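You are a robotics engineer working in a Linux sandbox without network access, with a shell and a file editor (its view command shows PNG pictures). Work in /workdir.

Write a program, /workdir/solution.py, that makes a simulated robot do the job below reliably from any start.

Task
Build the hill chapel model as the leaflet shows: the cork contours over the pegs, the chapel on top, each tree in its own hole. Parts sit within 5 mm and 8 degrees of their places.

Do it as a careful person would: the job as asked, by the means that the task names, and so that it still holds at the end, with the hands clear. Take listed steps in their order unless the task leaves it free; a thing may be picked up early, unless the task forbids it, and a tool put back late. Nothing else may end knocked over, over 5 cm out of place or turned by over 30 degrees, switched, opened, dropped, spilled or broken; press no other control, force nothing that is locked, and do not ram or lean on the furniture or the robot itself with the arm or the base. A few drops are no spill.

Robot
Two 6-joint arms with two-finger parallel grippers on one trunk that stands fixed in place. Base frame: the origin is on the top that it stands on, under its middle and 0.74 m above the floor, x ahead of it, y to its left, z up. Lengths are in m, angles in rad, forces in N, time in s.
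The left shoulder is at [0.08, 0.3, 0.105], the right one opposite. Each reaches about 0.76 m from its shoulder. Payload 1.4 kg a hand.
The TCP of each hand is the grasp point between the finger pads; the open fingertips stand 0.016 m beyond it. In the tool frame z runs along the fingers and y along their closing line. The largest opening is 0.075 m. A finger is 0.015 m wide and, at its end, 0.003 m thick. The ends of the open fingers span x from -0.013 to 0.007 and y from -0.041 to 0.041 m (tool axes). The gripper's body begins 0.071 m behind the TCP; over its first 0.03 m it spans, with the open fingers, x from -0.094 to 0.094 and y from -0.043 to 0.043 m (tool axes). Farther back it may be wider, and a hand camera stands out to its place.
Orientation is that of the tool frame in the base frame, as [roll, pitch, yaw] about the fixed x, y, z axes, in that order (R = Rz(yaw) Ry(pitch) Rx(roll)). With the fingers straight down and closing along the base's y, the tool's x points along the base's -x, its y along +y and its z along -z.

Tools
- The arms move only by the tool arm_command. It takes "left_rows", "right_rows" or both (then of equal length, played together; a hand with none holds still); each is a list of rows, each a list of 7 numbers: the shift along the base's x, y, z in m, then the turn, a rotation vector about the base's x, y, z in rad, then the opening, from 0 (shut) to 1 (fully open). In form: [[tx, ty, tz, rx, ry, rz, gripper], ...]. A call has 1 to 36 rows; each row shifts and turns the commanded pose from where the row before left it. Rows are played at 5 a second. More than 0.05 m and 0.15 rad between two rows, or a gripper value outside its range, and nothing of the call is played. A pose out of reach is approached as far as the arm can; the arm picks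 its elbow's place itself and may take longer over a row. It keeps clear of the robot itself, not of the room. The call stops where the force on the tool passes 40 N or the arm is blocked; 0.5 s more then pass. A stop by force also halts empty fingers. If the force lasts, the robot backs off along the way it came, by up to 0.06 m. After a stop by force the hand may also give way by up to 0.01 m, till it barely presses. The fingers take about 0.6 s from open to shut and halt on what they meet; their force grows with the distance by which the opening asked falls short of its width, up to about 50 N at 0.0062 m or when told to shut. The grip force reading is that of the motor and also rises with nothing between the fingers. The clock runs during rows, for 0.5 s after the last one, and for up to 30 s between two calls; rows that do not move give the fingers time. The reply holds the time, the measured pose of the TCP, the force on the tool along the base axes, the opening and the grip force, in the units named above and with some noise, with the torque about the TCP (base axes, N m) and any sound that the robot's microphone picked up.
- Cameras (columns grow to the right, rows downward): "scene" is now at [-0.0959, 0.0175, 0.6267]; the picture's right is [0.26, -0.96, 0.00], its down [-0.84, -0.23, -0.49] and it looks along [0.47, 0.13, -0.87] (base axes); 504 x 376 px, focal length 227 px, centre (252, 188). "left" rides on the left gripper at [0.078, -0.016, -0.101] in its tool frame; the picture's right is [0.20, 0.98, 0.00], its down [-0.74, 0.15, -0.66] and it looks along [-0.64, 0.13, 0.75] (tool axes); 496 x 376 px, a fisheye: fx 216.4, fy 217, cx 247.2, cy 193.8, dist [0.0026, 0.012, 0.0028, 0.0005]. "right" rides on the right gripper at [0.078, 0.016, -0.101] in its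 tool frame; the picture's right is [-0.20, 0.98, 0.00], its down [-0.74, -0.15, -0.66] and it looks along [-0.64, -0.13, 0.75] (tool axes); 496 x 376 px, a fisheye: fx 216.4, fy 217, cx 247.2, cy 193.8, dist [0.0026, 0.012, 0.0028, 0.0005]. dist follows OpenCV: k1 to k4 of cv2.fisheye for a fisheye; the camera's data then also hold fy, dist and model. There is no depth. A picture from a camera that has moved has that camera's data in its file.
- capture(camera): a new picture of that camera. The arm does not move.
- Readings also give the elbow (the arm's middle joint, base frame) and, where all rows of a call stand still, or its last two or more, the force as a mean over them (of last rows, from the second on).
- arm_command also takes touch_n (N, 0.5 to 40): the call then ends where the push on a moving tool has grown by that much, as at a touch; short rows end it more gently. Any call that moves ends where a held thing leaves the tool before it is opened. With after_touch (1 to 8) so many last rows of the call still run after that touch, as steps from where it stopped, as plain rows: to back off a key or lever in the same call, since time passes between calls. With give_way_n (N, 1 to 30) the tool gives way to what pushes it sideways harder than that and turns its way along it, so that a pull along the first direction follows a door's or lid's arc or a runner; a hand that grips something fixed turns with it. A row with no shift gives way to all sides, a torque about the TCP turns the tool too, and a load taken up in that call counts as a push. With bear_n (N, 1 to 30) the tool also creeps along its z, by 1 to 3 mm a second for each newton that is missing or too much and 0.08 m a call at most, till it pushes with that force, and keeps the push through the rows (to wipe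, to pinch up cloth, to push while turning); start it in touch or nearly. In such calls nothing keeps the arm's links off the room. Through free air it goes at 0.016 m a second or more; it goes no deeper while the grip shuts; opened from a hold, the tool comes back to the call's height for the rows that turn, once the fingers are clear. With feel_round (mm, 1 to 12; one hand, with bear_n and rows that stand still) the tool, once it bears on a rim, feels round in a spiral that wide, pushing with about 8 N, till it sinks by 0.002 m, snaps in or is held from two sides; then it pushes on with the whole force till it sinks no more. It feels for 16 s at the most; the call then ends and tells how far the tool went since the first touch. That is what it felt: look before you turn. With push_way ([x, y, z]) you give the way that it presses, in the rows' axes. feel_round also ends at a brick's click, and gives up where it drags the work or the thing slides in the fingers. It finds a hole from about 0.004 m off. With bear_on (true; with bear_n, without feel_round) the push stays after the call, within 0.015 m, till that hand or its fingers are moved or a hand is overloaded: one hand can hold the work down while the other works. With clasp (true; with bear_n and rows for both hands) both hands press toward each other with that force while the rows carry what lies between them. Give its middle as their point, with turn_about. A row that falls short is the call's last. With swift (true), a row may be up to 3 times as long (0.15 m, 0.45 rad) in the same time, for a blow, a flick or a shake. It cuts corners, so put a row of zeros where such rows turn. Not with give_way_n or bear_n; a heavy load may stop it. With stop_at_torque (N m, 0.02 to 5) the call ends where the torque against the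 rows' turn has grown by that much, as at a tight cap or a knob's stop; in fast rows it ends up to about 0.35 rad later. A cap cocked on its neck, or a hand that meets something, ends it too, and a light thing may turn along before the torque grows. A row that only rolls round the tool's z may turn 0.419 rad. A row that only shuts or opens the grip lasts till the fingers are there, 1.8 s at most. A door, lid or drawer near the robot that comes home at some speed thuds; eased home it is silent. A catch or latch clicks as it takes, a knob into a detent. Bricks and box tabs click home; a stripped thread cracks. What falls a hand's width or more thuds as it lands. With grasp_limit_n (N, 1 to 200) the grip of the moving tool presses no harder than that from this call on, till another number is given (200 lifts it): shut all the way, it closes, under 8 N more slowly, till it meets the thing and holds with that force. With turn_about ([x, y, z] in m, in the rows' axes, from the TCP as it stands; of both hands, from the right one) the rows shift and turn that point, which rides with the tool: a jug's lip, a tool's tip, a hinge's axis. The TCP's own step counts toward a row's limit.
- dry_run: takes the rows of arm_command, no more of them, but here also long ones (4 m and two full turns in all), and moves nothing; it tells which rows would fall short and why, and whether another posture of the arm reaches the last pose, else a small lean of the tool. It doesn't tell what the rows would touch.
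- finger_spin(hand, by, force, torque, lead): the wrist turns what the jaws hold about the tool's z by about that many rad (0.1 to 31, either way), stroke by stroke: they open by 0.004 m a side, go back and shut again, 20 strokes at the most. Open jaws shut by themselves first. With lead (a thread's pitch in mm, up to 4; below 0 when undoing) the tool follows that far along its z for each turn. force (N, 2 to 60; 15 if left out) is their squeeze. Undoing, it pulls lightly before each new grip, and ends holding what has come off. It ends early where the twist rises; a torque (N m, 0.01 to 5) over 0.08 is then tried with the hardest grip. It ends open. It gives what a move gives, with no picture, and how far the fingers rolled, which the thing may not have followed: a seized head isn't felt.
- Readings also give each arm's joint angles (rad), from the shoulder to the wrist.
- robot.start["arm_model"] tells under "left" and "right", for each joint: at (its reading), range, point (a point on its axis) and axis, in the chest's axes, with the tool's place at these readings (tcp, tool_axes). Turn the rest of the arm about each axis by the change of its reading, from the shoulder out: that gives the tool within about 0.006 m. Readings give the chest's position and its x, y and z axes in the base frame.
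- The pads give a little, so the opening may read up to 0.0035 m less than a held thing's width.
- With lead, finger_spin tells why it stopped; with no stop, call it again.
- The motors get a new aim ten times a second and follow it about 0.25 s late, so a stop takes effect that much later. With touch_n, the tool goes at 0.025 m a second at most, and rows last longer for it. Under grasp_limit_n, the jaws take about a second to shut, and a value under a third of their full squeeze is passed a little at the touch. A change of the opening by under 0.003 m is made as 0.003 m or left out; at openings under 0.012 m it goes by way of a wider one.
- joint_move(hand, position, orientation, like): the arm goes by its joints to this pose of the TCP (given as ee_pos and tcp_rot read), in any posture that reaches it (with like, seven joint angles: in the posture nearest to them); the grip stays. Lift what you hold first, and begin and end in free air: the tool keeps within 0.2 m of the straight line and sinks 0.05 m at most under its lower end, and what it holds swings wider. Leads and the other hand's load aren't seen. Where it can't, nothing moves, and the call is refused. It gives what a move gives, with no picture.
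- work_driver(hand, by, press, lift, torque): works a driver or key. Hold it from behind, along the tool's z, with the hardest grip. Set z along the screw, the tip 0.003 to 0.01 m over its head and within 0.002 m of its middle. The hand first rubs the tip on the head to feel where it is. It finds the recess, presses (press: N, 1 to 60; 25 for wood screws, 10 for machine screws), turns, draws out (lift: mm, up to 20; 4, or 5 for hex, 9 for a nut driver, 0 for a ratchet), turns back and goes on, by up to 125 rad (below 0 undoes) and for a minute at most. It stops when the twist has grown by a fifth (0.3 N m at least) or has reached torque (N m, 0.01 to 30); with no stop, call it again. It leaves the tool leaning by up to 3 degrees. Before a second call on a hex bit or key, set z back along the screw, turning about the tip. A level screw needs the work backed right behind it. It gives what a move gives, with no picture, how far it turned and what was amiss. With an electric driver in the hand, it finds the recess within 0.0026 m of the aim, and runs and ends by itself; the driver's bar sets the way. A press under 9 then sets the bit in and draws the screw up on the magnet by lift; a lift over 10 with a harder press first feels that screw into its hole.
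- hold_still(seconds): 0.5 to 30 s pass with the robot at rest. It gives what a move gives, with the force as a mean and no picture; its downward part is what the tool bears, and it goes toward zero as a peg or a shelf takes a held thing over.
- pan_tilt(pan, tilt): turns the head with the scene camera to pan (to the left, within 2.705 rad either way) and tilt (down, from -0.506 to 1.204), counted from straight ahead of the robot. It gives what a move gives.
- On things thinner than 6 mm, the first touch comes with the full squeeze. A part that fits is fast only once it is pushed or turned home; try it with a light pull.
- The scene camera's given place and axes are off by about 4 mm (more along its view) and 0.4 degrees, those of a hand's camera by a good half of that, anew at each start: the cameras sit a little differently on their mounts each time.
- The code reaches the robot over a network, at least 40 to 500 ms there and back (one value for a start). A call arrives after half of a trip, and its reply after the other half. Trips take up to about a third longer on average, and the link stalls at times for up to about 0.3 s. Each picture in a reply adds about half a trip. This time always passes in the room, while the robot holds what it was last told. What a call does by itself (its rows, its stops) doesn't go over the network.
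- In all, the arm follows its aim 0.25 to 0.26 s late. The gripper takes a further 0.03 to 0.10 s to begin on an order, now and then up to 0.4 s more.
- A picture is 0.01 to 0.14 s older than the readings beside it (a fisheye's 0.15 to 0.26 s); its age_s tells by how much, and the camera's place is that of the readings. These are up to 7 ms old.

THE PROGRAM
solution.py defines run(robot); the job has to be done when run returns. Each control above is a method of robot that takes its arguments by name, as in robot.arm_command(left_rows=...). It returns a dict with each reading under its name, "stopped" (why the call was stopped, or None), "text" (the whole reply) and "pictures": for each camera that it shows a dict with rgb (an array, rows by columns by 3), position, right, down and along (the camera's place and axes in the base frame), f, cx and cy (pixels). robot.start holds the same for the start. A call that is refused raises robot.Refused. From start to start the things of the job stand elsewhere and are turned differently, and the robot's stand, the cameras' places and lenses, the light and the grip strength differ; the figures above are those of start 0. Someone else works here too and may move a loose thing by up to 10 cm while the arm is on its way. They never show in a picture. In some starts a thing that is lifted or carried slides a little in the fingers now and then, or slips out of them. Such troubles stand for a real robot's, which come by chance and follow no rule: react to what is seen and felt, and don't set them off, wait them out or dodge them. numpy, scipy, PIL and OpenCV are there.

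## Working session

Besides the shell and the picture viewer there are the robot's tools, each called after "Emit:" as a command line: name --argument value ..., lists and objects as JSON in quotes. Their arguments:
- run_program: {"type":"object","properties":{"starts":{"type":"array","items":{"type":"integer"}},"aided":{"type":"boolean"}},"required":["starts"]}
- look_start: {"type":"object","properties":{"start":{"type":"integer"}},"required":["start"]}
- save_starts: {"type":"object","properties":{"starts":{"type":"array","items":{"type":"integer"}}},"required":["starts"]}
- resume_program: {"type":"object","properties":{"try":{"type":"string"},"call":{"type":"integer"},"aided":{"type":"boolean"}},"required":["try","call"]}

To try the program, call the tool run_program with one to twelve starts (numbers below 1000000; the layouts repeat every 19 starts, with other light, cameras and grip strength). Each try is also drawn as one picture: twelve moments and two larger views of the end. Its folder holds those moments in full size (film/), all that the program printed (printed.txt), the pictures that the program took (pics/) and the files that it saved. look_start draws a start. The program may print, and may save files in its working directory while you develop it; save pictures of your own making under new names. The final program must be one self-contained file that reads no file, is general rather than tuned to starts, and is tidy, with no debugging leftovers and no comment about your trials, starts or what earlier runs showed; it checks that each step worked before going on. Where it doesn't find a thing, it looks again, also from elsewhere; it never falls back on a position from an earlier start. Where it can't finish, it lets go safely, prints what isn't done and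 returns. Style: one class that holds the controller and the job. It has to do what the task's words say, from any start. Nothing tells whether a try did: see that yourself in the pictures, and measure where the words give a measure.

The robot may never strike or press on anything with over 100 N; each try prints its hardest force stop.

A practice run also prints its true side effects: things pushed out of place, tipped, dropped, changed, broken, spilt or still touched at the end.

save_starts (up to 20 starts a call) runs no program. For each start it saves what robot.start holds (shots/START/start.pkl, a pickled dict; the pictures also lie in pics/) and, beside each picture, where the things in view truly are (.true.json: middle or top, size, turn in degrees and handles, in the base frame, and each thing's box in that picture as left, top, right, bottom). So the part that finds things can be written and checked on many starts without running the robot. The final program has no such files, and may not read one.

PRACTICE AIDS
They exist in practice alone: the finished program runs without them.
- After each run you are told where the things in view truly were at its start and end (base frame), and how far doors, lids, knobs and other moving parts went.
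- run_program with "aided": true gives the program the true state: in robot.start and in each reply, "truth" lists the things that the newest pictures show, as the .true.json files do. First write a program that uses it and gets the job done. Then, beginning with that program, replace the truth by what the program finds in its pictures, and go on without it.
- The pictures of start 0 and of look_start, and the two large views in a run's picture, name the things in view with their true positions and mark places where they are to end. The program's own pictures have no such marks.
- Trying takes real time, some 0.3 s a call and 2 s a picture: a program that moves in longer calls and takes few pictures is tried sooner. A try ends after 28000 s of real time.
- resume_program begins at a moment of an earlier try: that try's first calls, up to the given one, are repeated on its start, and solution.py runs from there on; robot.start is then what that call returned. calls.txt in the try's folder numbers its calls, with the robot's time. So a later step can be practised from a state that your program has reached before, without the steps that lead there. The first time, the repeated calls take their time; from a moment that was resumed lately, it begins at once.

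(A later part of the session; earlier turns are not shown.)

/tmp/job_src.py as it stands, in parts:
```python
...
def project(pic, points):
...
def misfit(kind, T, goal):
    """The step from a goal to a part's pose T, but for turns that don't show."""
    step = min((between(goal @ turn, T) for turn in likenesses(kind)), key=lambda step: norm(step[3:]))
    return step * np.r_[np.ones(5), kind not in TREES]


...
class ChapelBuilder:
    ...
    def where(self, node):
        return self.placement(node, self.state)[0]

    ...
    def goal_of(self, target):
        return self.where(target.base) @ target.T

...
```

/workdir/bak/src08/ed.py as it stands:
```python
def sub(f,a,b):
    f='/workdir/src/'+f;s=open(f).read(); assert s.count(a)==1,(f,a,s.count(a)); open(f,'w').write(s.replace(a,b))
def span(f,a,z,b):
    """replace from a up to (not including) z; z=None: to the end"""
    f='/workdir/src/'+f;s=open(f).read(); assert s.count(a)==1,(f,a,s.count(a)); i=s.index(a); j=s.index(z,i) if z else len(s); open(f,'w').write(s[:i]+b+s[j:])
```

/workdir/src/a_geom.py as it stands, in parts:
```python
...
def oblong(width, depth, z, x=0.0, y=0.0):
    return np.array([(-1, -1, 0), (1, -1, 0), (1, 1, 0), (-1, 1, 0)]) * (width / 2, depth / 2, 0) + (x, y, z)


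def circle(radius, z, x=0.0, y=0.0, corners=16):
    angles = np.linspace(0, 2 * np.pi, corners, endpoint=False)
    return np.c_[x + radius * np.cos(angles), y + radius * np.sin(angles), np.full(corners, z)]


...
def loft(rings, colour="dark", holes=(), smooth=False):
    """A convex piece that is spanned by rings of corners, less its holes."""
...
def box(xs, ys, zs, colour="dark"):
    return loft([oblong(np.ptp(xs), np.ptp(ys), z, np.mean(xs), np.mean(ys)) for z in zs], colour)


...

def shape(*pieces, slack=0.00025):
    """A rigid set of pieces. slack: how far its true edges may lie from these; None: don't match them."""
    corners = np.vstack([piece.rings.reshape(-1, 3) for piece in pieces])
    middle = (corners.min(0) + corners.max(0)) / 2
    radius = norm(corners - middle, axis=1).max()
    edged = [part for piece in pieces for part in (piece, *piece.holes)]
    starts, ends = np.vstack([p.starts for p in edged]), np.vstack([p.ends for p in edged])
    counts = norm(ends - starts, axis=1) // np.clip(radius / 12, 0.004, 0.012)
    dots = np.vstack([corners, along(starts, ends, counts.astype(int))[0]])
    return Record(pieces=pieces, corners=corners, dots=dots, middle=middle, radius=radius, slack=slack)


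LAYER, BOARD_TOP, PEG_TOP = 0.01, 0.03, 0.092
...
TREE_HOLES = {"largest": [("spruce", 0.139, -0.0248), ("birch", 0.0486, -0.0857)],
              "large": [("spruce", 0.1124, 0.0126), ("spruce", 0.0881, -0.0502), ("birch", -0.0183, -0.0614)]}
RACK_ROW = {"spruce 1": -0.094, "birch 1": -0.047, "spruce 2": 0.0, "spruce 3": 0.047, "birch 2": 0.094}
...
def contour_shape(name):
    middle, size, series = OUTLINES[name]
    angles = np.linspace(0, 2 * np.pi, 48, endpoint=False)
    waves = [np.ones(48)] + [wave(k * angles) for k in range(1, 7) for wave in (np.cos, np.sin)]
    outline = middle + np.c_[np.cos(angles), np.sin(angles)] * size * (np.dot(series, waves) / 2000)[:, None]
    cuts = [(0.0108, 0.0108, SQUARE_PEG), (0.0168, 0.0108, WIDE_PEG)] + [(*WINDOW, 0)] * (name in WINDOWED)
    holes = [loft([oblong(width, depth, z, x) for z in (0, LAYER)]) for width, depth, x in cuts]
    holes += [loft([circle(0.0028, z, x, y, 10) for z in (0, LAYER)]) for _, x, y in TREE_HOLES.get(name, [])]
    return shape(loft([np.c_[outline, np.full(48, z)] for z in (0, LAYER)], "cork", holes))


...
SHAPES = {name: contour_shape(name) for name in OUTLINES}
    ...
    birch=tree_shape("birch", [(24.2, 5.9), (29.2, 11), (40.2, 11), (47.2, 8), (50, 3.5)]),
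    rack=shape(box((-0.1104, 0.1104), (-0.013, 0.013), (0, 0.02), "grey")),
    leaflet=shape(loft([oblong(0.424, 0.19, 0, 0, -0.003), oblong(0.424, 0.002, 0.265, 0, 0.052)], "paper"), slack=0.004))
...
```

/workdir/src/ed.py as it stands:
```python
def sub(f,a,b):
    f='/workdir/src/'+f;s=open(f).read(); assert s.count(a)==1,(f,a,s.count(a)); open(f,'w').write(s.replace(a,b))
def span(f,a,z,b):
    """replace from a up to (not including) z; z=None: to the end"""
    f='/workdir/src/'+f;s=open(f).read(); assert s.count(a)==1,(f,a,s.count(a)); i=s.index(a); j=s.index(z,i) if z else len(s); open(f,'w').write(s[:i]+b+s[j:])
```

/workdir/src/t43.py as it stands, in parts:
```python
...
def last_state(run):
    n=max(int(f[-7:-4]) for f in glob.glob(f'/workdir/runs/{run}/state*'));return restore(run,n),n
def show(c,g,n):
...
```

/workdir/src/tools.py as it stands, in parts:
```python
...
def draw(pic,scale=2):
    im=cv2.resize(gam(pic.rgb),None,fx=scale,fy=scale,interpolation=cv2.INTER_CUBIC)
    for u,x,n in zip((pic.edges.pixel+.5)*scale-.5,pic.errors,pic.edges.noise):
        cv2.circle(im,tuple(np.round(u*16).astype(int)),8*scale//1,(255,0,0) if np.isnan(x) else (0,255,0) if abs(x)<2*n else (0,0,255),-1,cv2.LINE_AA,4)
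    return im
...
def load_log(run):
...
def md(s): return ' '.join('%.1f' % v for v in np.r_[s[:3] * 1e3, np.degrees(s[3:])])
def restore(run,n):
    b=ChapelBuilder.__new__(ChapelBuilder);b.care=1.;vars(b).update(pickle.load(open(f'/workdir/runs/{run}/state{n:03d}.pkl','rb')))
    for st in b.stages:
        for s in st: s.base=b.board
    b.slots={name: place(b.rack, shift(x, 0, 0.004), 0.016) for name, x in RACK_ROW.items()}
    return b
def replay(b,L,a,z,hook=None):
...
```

View /workdir/v/c46.png

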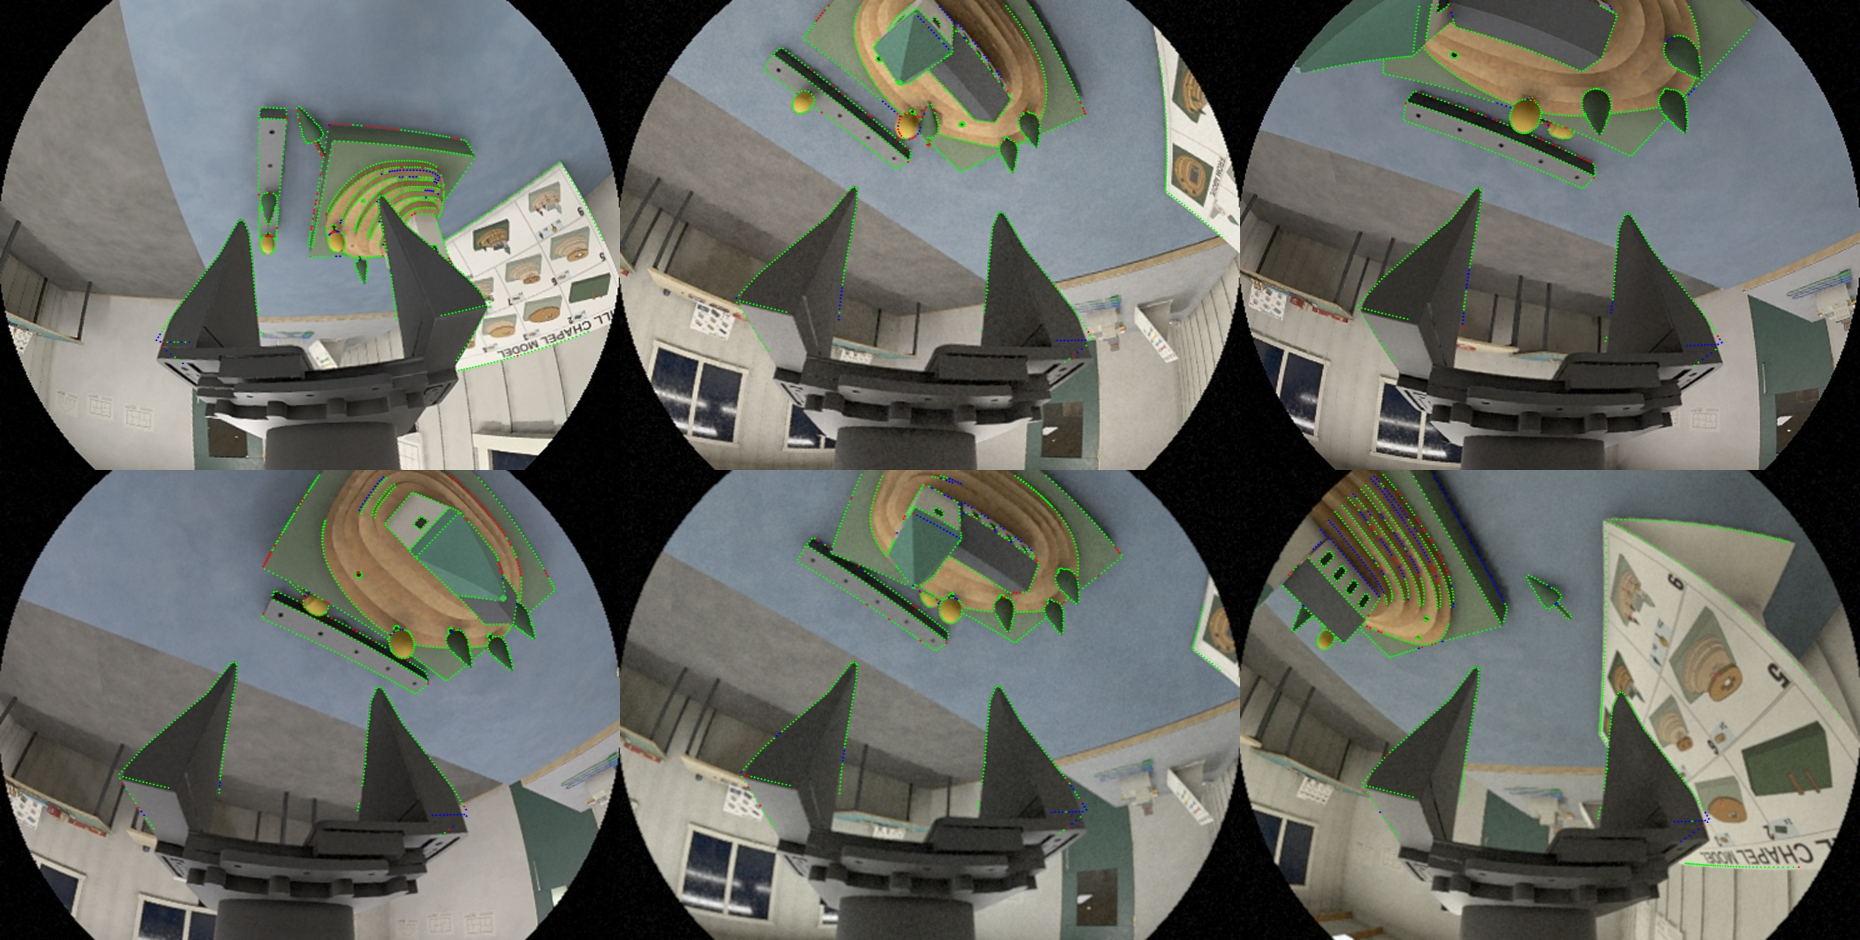

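```bash
cd /workdir/src; awk '$1>=318 && $1<=416' ../runs/025_start115/log.txt | cut -c1-170 | grep -v "settle\|travel" | head -90
```

```text
318   627         look 0.92 rack 60/101 birch 1 43/53 | upd -0.1 -0.0 0.1 -0.0 0.1 -0.0
322   633         glide 1.2 0.8 13.4 0.4 -0.7 -0.1 F [ 0.  0. 10.] open 20.5
324   635         shove 4 1.3 0.4 11.4 0.3 -1.0 0.0 F [-1.  1. 12.]
326   638         shove 8 1.3 0.3 11.3 0.4 -1.1 -0.1 F [-3. -1. 15.]
327   638         look 0.91 rack 47/94 birch 1 39/53 | upd 0.0 -0.0 0.0 -0.1 0.2 -0.0
328   640         glide -0.7 -0.2 -2.0 -0.1 0.4 -0.0 F [ 1.  0. -3.] open 20.5
329   641         glide -0.4 0.1 -0.6 0.1 0.0 -0.0 F [-3. -1. -1.] open 20.5
330   641         look 0.92 rack 57/102 birch 1 42/53 | upd 0.0 -0.0 0.1 0.0 0.1 -0.1
332   643         look 0.91 rack 55/98 birch 1 42/53 | upd -0.1 -0.0 0.1 0.0 0.0 -0.1
337   650         glide 1.2 0.0 14.1 0.2 -0.7 0.2 F [ 2.  1. 12.] open 20.5
339   652         shove 4 1.5 0.6 11.9 0.3 -1.1 0.1 F [-1. -1. 11.]
341   656         shove 8 1.7 0.3 11.9 0.4 -1.2 -0.1 F [-1.  0. 17.]
342   656         look 0.91 rack 54/95 birch 1 38/51 | upd 0.0 -0.0 -0.1 -0.0 0.1 0.0
343   657         glide 0.7 0.5 0.2 0.2 -0.2 0.0 F [-2. -1. -3.] open 20.5
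344   659         glide 1.6 0.0 0.2 0.2 -0.7 0.1 F [-4.  0. -2.] open 20.5
345   659         look 0.92 rack 55/106 birch 1 37/48 | upd 0.0 -0.0 0.1 -0.0 0.2 0.0
347   661         look 0.92 rack 57/97 birch 1 42/52 | upd 0.0 -0.0 -0.0 -0.0 0.1 -0.1
349   663         glide 1.8 0.3 13.1 0.4 -0.6 -0.5 F [ 0. -0. 11.] open 20.5
351   665         shove 4 2.0 0.2 11.0 0.5 -0.8 -0.4 F [-2. -1. 13.]
353   669         shove 8 2.2 0.4 11.2 0.5 -1.0 -0.1 F [-2. -0. 15.]
354   669         look 0.91 rack 55/95 birch 1 34/50 | upd 0.3 0.1 -0.2 -0.0 -0.1 -0.2
355   670         glide 0.6 0.1 -0.4 0.1 -0.1 -0.0 F [-1. -1. -3.] open 20.5
356   672         glide 0.4 -0.2 1.0 0.3 -0.4 -0.1 F [-4. -1. -2.] open 20.5
357   672         look 0.92 birch 1 36/48 | upd 0.0 0.0 -0.0 -0.1 0.2 -0.1
359   674         look 0.92 birch 1 39/53 | upd -0.0 -0.0 0.0 -0.0 -0.0 -0.2
361   676         glide 0.8 0.0 14.7 0.4 -0.6 -0.2 F [ 0. -1. 12.] open 20.5
363   678         shove 4 0.9 0.1 12.5 0.6 -0.9 -0.2 F [-3. -1. 11.]
365   682         shove 8 1.4 0.2 12.5 0.6 -1.1 -0.1 F [-3.  0. 15.]
366   682         look 0.91 birch 1 37/53 | upd 0.1 0.0 -0.1 0.0 -0.0 -0.1
367   683         glide 0.5 0.1 1.0 -0.0 0.1 0.0 F [-1. -1. -1.] open 20.5
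368   684         glide 1.0 -0.6 2.3 0.0 -0.1 -0.1 F [-2. -1. -1.] open 20.5
369   684         look 0.93 birch 1 41/50 | upd -0.1 -0.0 0.1 -0.1 0.2 -0.2
371   686         look 0.92 rack 36/75 birch 1 39/53 | upd 0.1 0.0 -0.0 -0.1 0.0 -0.3
377   695         glide 1.8 0.4 13.4 0.5 -0.5 0.2 F [ 1. -1. 12.] open 20.5
379   698         shove 4 2.2 0.4 11.3 0.5 -1.0 -0.0 F [-4. -1. 11.]
381   701         shove 8 2.6 1.0 11.2 0.5 -1.2 -0.2 F [-2. -1. 16.]
382   701         look 0.90 rack 39/77 birch 1 37/53 | upd 0.1 0.0 -0.1 -0.0 -0.0 -0.1
383   702         glide -0.3 0.1 -0.8 0.0 0.1 0.0 F [ 1. -0. -2.] open 20.5
383   702       lower -> False
384   704       glide 1.4 0.2 0.4 -0.1 -0.2 0.3 F [-0.  0. -2.] open 20.5
384   704     put -> False
384   704     put right
384   704       carry right
386   720         look 0.86 birch 1 34/43 | upd 0.5 -0.2 0.1 0.6 0.9 -0.2
386   720       lower right
387   722         glide -0.3 0.4 0.6 -0.1 -0.0 0.1 F [-0.  0.  1.] open 20.5
388   722         look 0.85 birch 1 38/53 | upd -0.6 0.2 0.2 -0.4 -1.2 0.1
392   729       glide 0.8 0.2 0.4 0.1 0.1 0.1 F [ 0. -0. -2.] open 30.6
392   729   set_aside -> None
392   729   find birch 1
393   729     look 0.87 | upd 0.0 0.0 0.0 0.0 0.0 0.0
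394   729     look 0.87 | upd -0.1 0.6 -0.2 -0.1 -0.0 -0.0
394   729     search birch 1 287.6 -75.8 0.0 0.0 0.0 2.9  [1 1 0 0 0 1] 2s
394   729   plan birch 1 right at [-4.8  0.  42.3] z [ 0.3  0.  -0.9] hard 0.3 spot None
394   729   approach right birch 1
396   736     look 0.87 birch 1 52/52 | upd 0.1 0.1 0.3 -0.2 0.0 -0.4
396   736   reach_in right birch 1
397   738     glide -0.1 0.9 0.1 -0.0 -0.2 0.1 F [-0. -0.  1.] open 38.4
398   738     look 0.88 birch 1 67/67 | upd -0.5 -0.5 -0.0 -0.0 -0.1 -0.1
399   740     glide -1.3 -0.2 -0.8 -0.1 -0.0 0.0 F [1. 2. 1.] open 38.4
400   742   pinch right birch 1
402   745   glide 1.2 -0.2 -0.2 0.3 -0.2 -0.0 F [ 0. -0. -2.] open 20.5
402   745   put right birch at (0.049, -0.086)
402   745     carry right birch at (0.049, -0.086)
404   750       look 0.84 small 60/118 birch 1 50/54 | upd 1.8 -0.3 -0.9 0.2 4.4 -0.2
404   750     lower right
405   752       glide -0.7 0.5 0.9 -0.2 -0.1 0.2 F [5. 2. 2.] open 20.5
406   752       look 0.73 large 83/187 medium 78/167 small 45/151 birch 1 49/55 | upd 0.1 0.0 -0.1 0.0 0.0 -0.0 | off -0.2 -0.6 17.2 -0.3 -0.1 0.0
409   756       look 0.72 large 78/189 medium 81/170 small 45/155 birch 1 47/53 | upd -0.1 0.0 -0.0 0.0 -0.2 -0.1 | off 0.2 -0.2 13.4 -0.2 0.1 -0.0
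411   758       glide 0.6 0.6 3.2 -0.0 -0.1 0.2 F [4. 2. 1.] open 20.5
412   758       look 0.70 large 50/188 medium 86/173 small 54/158 birch 1 37/43 | upd 0.4 0.0 -0.3 -0.0 0.5 0.1 | off 0.8 -0.0 -0.0 -0.3 0.3 0.0
414   763     glide 0.5 1.8 1.2 0.1 -0.4 -0.1 F [-1. -0. -2.] open 30.6
415   763     look 0.83 small 65/126 birch 1 26/42 | upd -0.3 0.3 0.4 2.2 0.4 -1.3 | off -0.0 0.3 -0.5 -2.4 -1.0 0.0
415   763 mount spruce 1 spruce at (0.112, 0.013)
415   763   NO PLAN spruce 1 1s
415   763   plan spruce 1 right at [-6.   0.  36.9] z [ 0.5  0.  -0.9] hard 0.7 spot None
415   763   approach right spruce 1
```

```bash
cd /workdir/src; export OMP_NUM_THREADS=1; awk '$1>=176 && $1<=206' ../runs/025_start132/log.txt | cut -c1-170 | grep -v "settle" | head -60; python3 t47.py "spruce|birch" 025 | tail -8
```

```text
176   311       look 0.84 nave 97/133 | upd -0.1 0.0 0.1 -0.1 -0.0 0.0 | off 0.3 0.3 0.7 0.3 -0.0 -0.3
178   316     glide 1.4 1.2 1.1 -0.2 -0.5 0.0 F [-2.  2. -2.] open 42.8
179   316     look 0.87 nave 113/130 | upd 2.2 -0.0 3.8 0.3 0.1 0.2 | off 0.1 -0.1 0.7 -0.2 -0.1 -0.4
179   316 mount tower tower at (-0.022, 0.000)
179   316   plan tower left at [ 0.   6.2 49.4] z [-0.  -0.6 -0.8] hard 1.1 spot [480.  20.]
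179   316   approach left tower
180   328     travel left True [  1.2  42.6  52.   63.1 -27.5  49.4] err [-1.  -1.8 -1.6  2.6  6.3  3.1]
181   328     look 0.93 tower 149/161 | upd -0.3 -1.8 1.2 0.2 0.1 -0.0
181   328   reach_in left tower
182   330     glide 1.0 3.0 2.1 0.2 -0.1 0.1 F [1. 1. 1.] open 47.8
183   330     look 0.89 tower 167/201 | upd 0.4 -0.5 -0.0 0.0 0.1 -0.1
185   333     glide -0.5 1.1 -2.5 -0.2 0.2 0.3 F [6. 1. 1.] open 47.8
189   339   glide 1.2 -1.5 1.9 0.4 -0.5 -0.0 F [-0. -0. -2.] open 47.8
190   339   look 0.93 tower 153/162 | upd 0.5 -0.5 0.2 0.0 0.1 -0.1
190   339   plan tower left at [ 0.   5.2 50.4] z [-0.  -0.4 -0.9] hard 1.4 spot [384.  20.]
190   339   approach left tower
191   347     travel left True [ -1.8  49.8  37.2  76.3 -20.1  48.8] err [ 0.9 -1.9  3.  -9.6  0.6 -0.4]
192   347     look 0.93 tower 109/123 | upd -0.3 -0.9 0.5 0.1 -0.0 -0.1
192   347   reach_in left tower
193   349     glide 0.7 0.9 2.1 -0.0 -0.2 0.1 F [0. 1. 1.] open 47.8
194   349     look 0.86 tower 126/182 | upd 0.3 -0.8 0.3 0.1 0.1 -0.1
195   351     glide -0.4 0.1 -2.3 0.0 0.5 0.1 F [8. 0. 0.] open 47.8
196   352   pinch left tower
198   356   glide 0.0 -4.3 2.4 0.1 -0.1 -0.3 F [-6.  0. -5.] open 27.1
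198   356   put left
198   356     carry left
199   360       travel left True [-40.7  16.5  88.   50.5   0.6  -3.2] err [-1.  -1.2  1.5  3.7 -5.1  5.2]
200   360       look 0.85 tower 125/162 | upd -1.0 1.1 -0.8 -1.0 -0.0 -0.8
200   360     lower left
201   363       glide -0.6 0.7 0.8 0.1 -0.3 -0.1 F [ 0. -1.  1.] open 27.1
202   363       look 0.86 tower 116/163 | upd -0.1 -0.3 -0.1 0.3 -0.2 0.1
025_start126 218 spruce 24 (0.139, -0.025) | 9 s4:10 s8:10 | -0
025_start128 321 spruce 24  | 11 s4:12 s8:12 | 11 s4:12 s8:12 | -3
025_start129 319 spruce 18 (0.112, 0.013) | 9 s4:10 s8:10 | 1
025_start132 413 spruce 24  | 11 s4:12 s8:12 | -3
025_start134 280 spruce 29 (0.139, -0.025) | 9 s4:9 s8:9 | 9 s4:10 s8:10 | 10 s4:10 s8:10 | 0
025_start134 348 birch 24 (0.049, -0.086) | 9 s4:10 s8:9 | 9 s4:10 s8:10 | -0
025_start134 401 spruce 29 (0.112, 0.013) | 8 s4:9 s8:9 | 9 s4:10 s8:11 | 9 s4:10 s8:9 | 0
025_start134 468 spruce 37  | 11 s4:11 s8:11 | -3
```

```bash
cd /workdir/src; export OMP_NUM_THREADS=1; awk '$1>=182 && $1<=190' ../runs/025_start132/log.txt | cut -c1-170 | grep settle;  awk '$1>=278 && $1<=335' ../runs/025_start134/log.txt | cut -c1-170 | grep -v "glide\|shove 4"
```

```text
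184   332     settle 0.5 3.1 2.4 0.1 -0.1 -0.0 => 1.1 0.1 1.5 -0.8 -0.2 -0.7 n 1 F [-3. -0. -0.]
187   336     settle -0.6 1.0 -2.5 -0.2 0.2 0.3 => 3.3 0.5 4.1 -0.5 -0.7 -0.0 n 2 F [1. 0. 0.]
280   568     look 0.90 spire 71/79 nave 10/29 | upd 1.5 -0.0 3.9 0.1 -1.0 -0.3 | off 0.1 0.2 1.0 -0.2 -0.9 0.2
280   568 mount spruce 3 spruce at (0.139, -0.025)
280   568   plan spruce 3 right at [-6.   0.  36.9] z [ 0.5  0.  -0.9] hard 0.5 spot None
280   568   approach right spruce 3
281   578     travel right True [10.1 16.4 90.9 43.7 -5.4  6.9] err [ -3.9   3.  -13.2   6.    0.5  -2.3]
282   578     look 0.90 spruce 3 43/45 | upd -0.0 1.0 -0.3 -0.2 0.0 -0.0
282   578   reach_in right spruce 3
284   581     look 0.91 spruce 3 44/45 | upd -0.3 0.0 -0.1 -0.1 0.0 0.1
284   581     settle 1.1 0.1 1.0 -0.2 -0.5 0.1 => 1.1 0.1 1.0 -0.2 -0.5 0.1 n 0 F 0
285   583     settle 0.2 -0.0 0.5 0.1 -0.1 -0.0 => 0.2 -0.0 0.5 0.1 -0.1 -0.0 n 0 F [-0.  1.  2.]
285   583   pinch right spruce 3
287   587   put right spruce at (0.139, -0.025)
287   587     carry right spruce at (0.139, -0.025)
288   591       travel right True [23.4 48.2 37.2 64.9 -2.4  2.8] err [-2.3 -4.  18.7 -5.9 -4.6  1.9]
289   591       look 0.94 spruce 3 59/62 | upd 0.5 -0.3 -0.5 -0.0 0.1 0.1
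289   591     lower right
291   594       look 0.89 spruce 3 60/63 | upd 0.0 -0.0 -0.0 -0.0 0.0 -0.0 | off 1.5 -0.8 15.4 -0.1 -0.1 -0.0
293   598       settle 1.5 -0.8 2.4 -0.1 -0.1 -0.3 => 0.9 -0.1 -0.1 0.5 0.1 -1.4 n 2 F [-4. -1. -2.]
294   598       look 0.88 smallest 14/27 spruce 3 57/60 | upd -0.0 -0.0 -0.0 -0.0 -0.0 -0.0 | off 1.4 0.6 12.5 0.5 0.1 -0.0
295   600       settle 1.4 0.6 0.0 0.5 0.1 -1.4 => 0.1 -0.0 -0.8 0.4 0.3 -1.3 n 1 F [-2. -0. -0.]
296   601       settle 0.1 -0.0 5.7 0.4 0.3 -1.3 => 2.6 1.0 2.9 0.5 0.1 -1.3 n 1 F [-8. -3. -1.]
301   610       shove 8 2.8 1.0 9.2 0.7 -1.3 -0.1 F [ 0. -0. 13.]
302   610       look 0.89 spruce 3 59/60 | upd 0.5 0.1 -0.2 -0.1 0.9 0.1 | off 4.2 1.8 9.8 0.6 -0.6 -0.0
305   613       look 0.88 spruce 3 60/62 | upd -0.4 -0.1 0.2 0.1 -0.8 -0.1 | off 2.6 0.6 16.5 0.4 -0.9 -0.0
307   617       settle 2.3 0.6 3.7 0.4 -0.9 -0.1 => 2.1 1.2 4.3 0.8 -1.0 -0.5 n 2 F [-1.  0. -0.]
308   617       look 0.87 smallest 12/25 spruce 3 58/60 | upd -0.0 -0.0 0.0 0.0 -0.1 -0.0 | off 3.5 1.6 17.8 0.9 -1.2 -0.0
311   622       settle 3.2 1.5 5.5 0.9 -1.2 -0.6 => 0.1 0.0 0.2 0.4 -0.4 -0.2 n 3 F [-2.  0. -1.]
312   623       settle 0.1 0.0 6.7 0.4 -0.4 -0.2 => 1.5 0.7 3.5 0.4 -0.4 -0.1 n 1 F [-4. -2.  0.]
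317   632       shove 8 1.8 0.9 9.9 0.6 -1.1 0.0 F [-1. -1. 13.]
318   632       look 0.88 spruce 3 55/58 | upd 0.4 0.1 -0.2 -0.1 0.7 0.0 | off 3.5 1.2 9.9 0.4 -0.6 0.0
321   635       look 0.88 spruce 3 60/62 | upd -0.3 -0.1 0.2 0.0 -0.6 -0.1 | off 1.2 -0.3 16.4 0.0 -0.4 0.0
322   637       settle 1.2 -0.3 3.4 0.0 -0.4 0.0 => -0.1 -0.1 1.6 0.3 -0.0 -0.5 n 1 F [-1. -1.  1.]
323   637       look 0.86 spruce 3 60/62 | upd -0.1 -0.0 0.0 -0.0 -0.1 -0.0 | off 1.0 0.4 15.5 0.4 -0.3 -0.0
325   641       settle 1.0 0.4 3.0 0.4 -0.3 -0.6 => 0.2 0.0 0.1 0.4 -0.1 -0.5 n 2 F [ 1.  1. -1.]
326   643       settle 0.2 0.0 6.6 0.4 -0.1 -0.5 => 1.1 0.4 3.7 0.4 -0.1 -0.6 n 1 F [1. 1. 2.]
331   651       shove 8 1.4 0.2 9.7 0.5 -1.0 0.0 F [-3. -2. 12.]
332   651       look 0.87 smallest 25/43 spruce 3 58/60 | upd -0.1 -0.0 0.0 0.0 -0.3 -0.1 | off 3.1 0.9 9.9 0.5 -1.4 0.0
335   655       look 0.88 smallest 17/33 spruce 3 60/62 | upd 0.0 0.0 -0.0 -0.0 0.1 -0.0 | off 1.1 0.8 13.6 0.1 -0.0 0.0
```

```bash
cd /workdir/src; export OMP_NUM_THREADS=1; cat > /tmp/e.py <<'E'
from ed import *
sub('a_geom.py','''rack=shape(box((-0.1104, 0.1104), (-0.013, 0.013), (0, 0.02), "grey")),''','''rack=shape(loft([oblong(0.2208, 0.026, z) for z in (0, 0.02)], "grey", [bore(x, 0, 0.004, 0.02) for x in RACK_ROW.values()])),''')
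sub('a_geom.py','''    holes += [loft([circle(0.0028, z, x, y, 10) for z in (0, LAYER)]) for _, x, y in TREE_HOLES.get(name, [])]''','''    holes += [bore(x, y, 0, LAYER) for _, x, y in TREE_HOLES.get(name, [])]''')
sub('a_geom.py','''def shape(*pieces''','''def bore(x, y, bottom, top):
    return loft([circle(0.0028, z, x, y, 10) for z in (bottom, top)])


def shape(*pieces''')
E
PYTHONPATH=. python3 /tmp/e.py; ls ../runs/025_start115/state3*; cat > t65.py <<'E'
from tools import *
ims=[]
for run,n in (('025_start115',315),('025_start128',321),('025_start132',413)):
    L=load_log(run);st=max(k for k in [int(f[-7:-4]) for f in glob.glob(f'/workdir/runs/{run}/state*')] if k<=n);b=restore(run,st);b.rack.shape=SHAPES['rack']
    def hook(k,pic,r):
        if len(ims)%2==0 or k>st+4:
            u=project(pic,b.where(b.rack)[None,:3,3])[0];arm=[a for a in b.arms if a.held][0];t=arm.held
            u=project(pic,b.goal_of(b.slots[t.name])[None,:3,3]+.016*Z)[0].astype(int)
            im=draw(pic,4);y0,x0=max(0,u[1]-70)*4,max(0,u[0]-70)*4
            ims.append(cv2.resize(im[y0:y0+560,x0:x0+560],(560,560)));print(run,k,md(misfit(t.kind,b.where(t),b.goal_of(b.slots[t.name]))),pic.found['rack'],pic.expected['rack'])
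    replay(b,L,st,st+6,hook)
cv2.imwrite('/workdir/v/c47.png',np.hstack(ims[:3]))
E
python3 t65.py
```

```text
../runs/025_start115/state304.pkl
../runs/025_start115/state313.pkl
../runs/025_start115/state386.pkl
../runs/025_start115/state392.pkl
025_start115 315 1.1 -0.3 22.6 -0.1 0.2 -0.0 51.09272765714621 111.4017830588282
025_start115 318 0.9 -0.0 19.7 -0.1 0.7 -0.0 60.5386457210123 109.98456378487842Traceback (most recent call last):
  File "/workdir/src/t65.py", line 11, in <module>
    replay(b,L,st,st+6,hook)
    ~~~~~~^^^^^^^^^^^^^^^^^^
  File "/workdir/src/tools.py", line 89, in replay
    if hook: hook(n,pic,r)
             ~~~~^^^^^^^^^
  File "/workdir/src/t65.py", line 7, in hook
    u=project(pic,b.where(b.rack)[None,:3,3])[0];arm=[a for a in b.arms if a.held][0];t=arm.held
                                                     ~~~~~~~~~~~~~~~~~~~~~~~~~~~~~^^^
IndexError: list index out of range
```

View /workdir/v/c47.png

```text
The path /workdir/v/c47.png does not exist. Please provide a valid path.
```

```bash
cd /workdir/src; ls; wc -l [a-f]_*.py; cat mk.sh; cat x2.py
```

```text
a_geom.py
b_see.py
c_parts.py
d_class.py
dbg.py
e_move.py
e_plan.py
ed.py
ev.py
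f_job.py
m.py
mk.sh
t1.py
t10.py
t11.py
t12.py
t13.py
t14.py
t15.py
t16.py
t17.py
t18.py
t19.py
t2.py
t20.py
t21.py
t22.py
t23.py
t24.py
t25.py
t26.py
t27.py
t28.py
t29.py
t3.py
t30.py
t31.py
t32.py
t33.py
t34.py
t35.py
t36.py
t37.py
t38.py
t39.py
t4.py
t40.py
t41.py
t42.py
t43.py
t44.py
t45.py
t46.py
t47.py
t48.py
t49.py
t5.py
t50.py
t51.py
t52.py
t53.py
t54.py
t55.py
t56.py
t57.py
t58.py
t59.py
t6.py
t60.py
t61.py
t62.py
t63.py
t64.py
t65.py
t7.py
t8.py
t9.py
t_fake.py
t_scene.py
tools.py
x1.py
x2.py
x3.py
x4.py
x5.py
x6.py
x7.py
x8.py
   307 a_geom.py
   385 b_see.py
   148 c_parts.py
   261 d_class.py
   164 e_move.py
   259 e_plan.py
   382 f_job.py
  1906 total
#!/bin/bash
cd /workdir/src; cat [a-f]_*.py dbg.py $1 > /workdir/solution.py; python3 -m py_compile /workdir/solution.py


def run(robot):
    R = Recorder(robot)
    try:
        Traced(R).build()
    except Exception:
        traceback.print_exc(file=LOG); print(traceback.format_exc()[-400:])
    finally:
        R.save()
```

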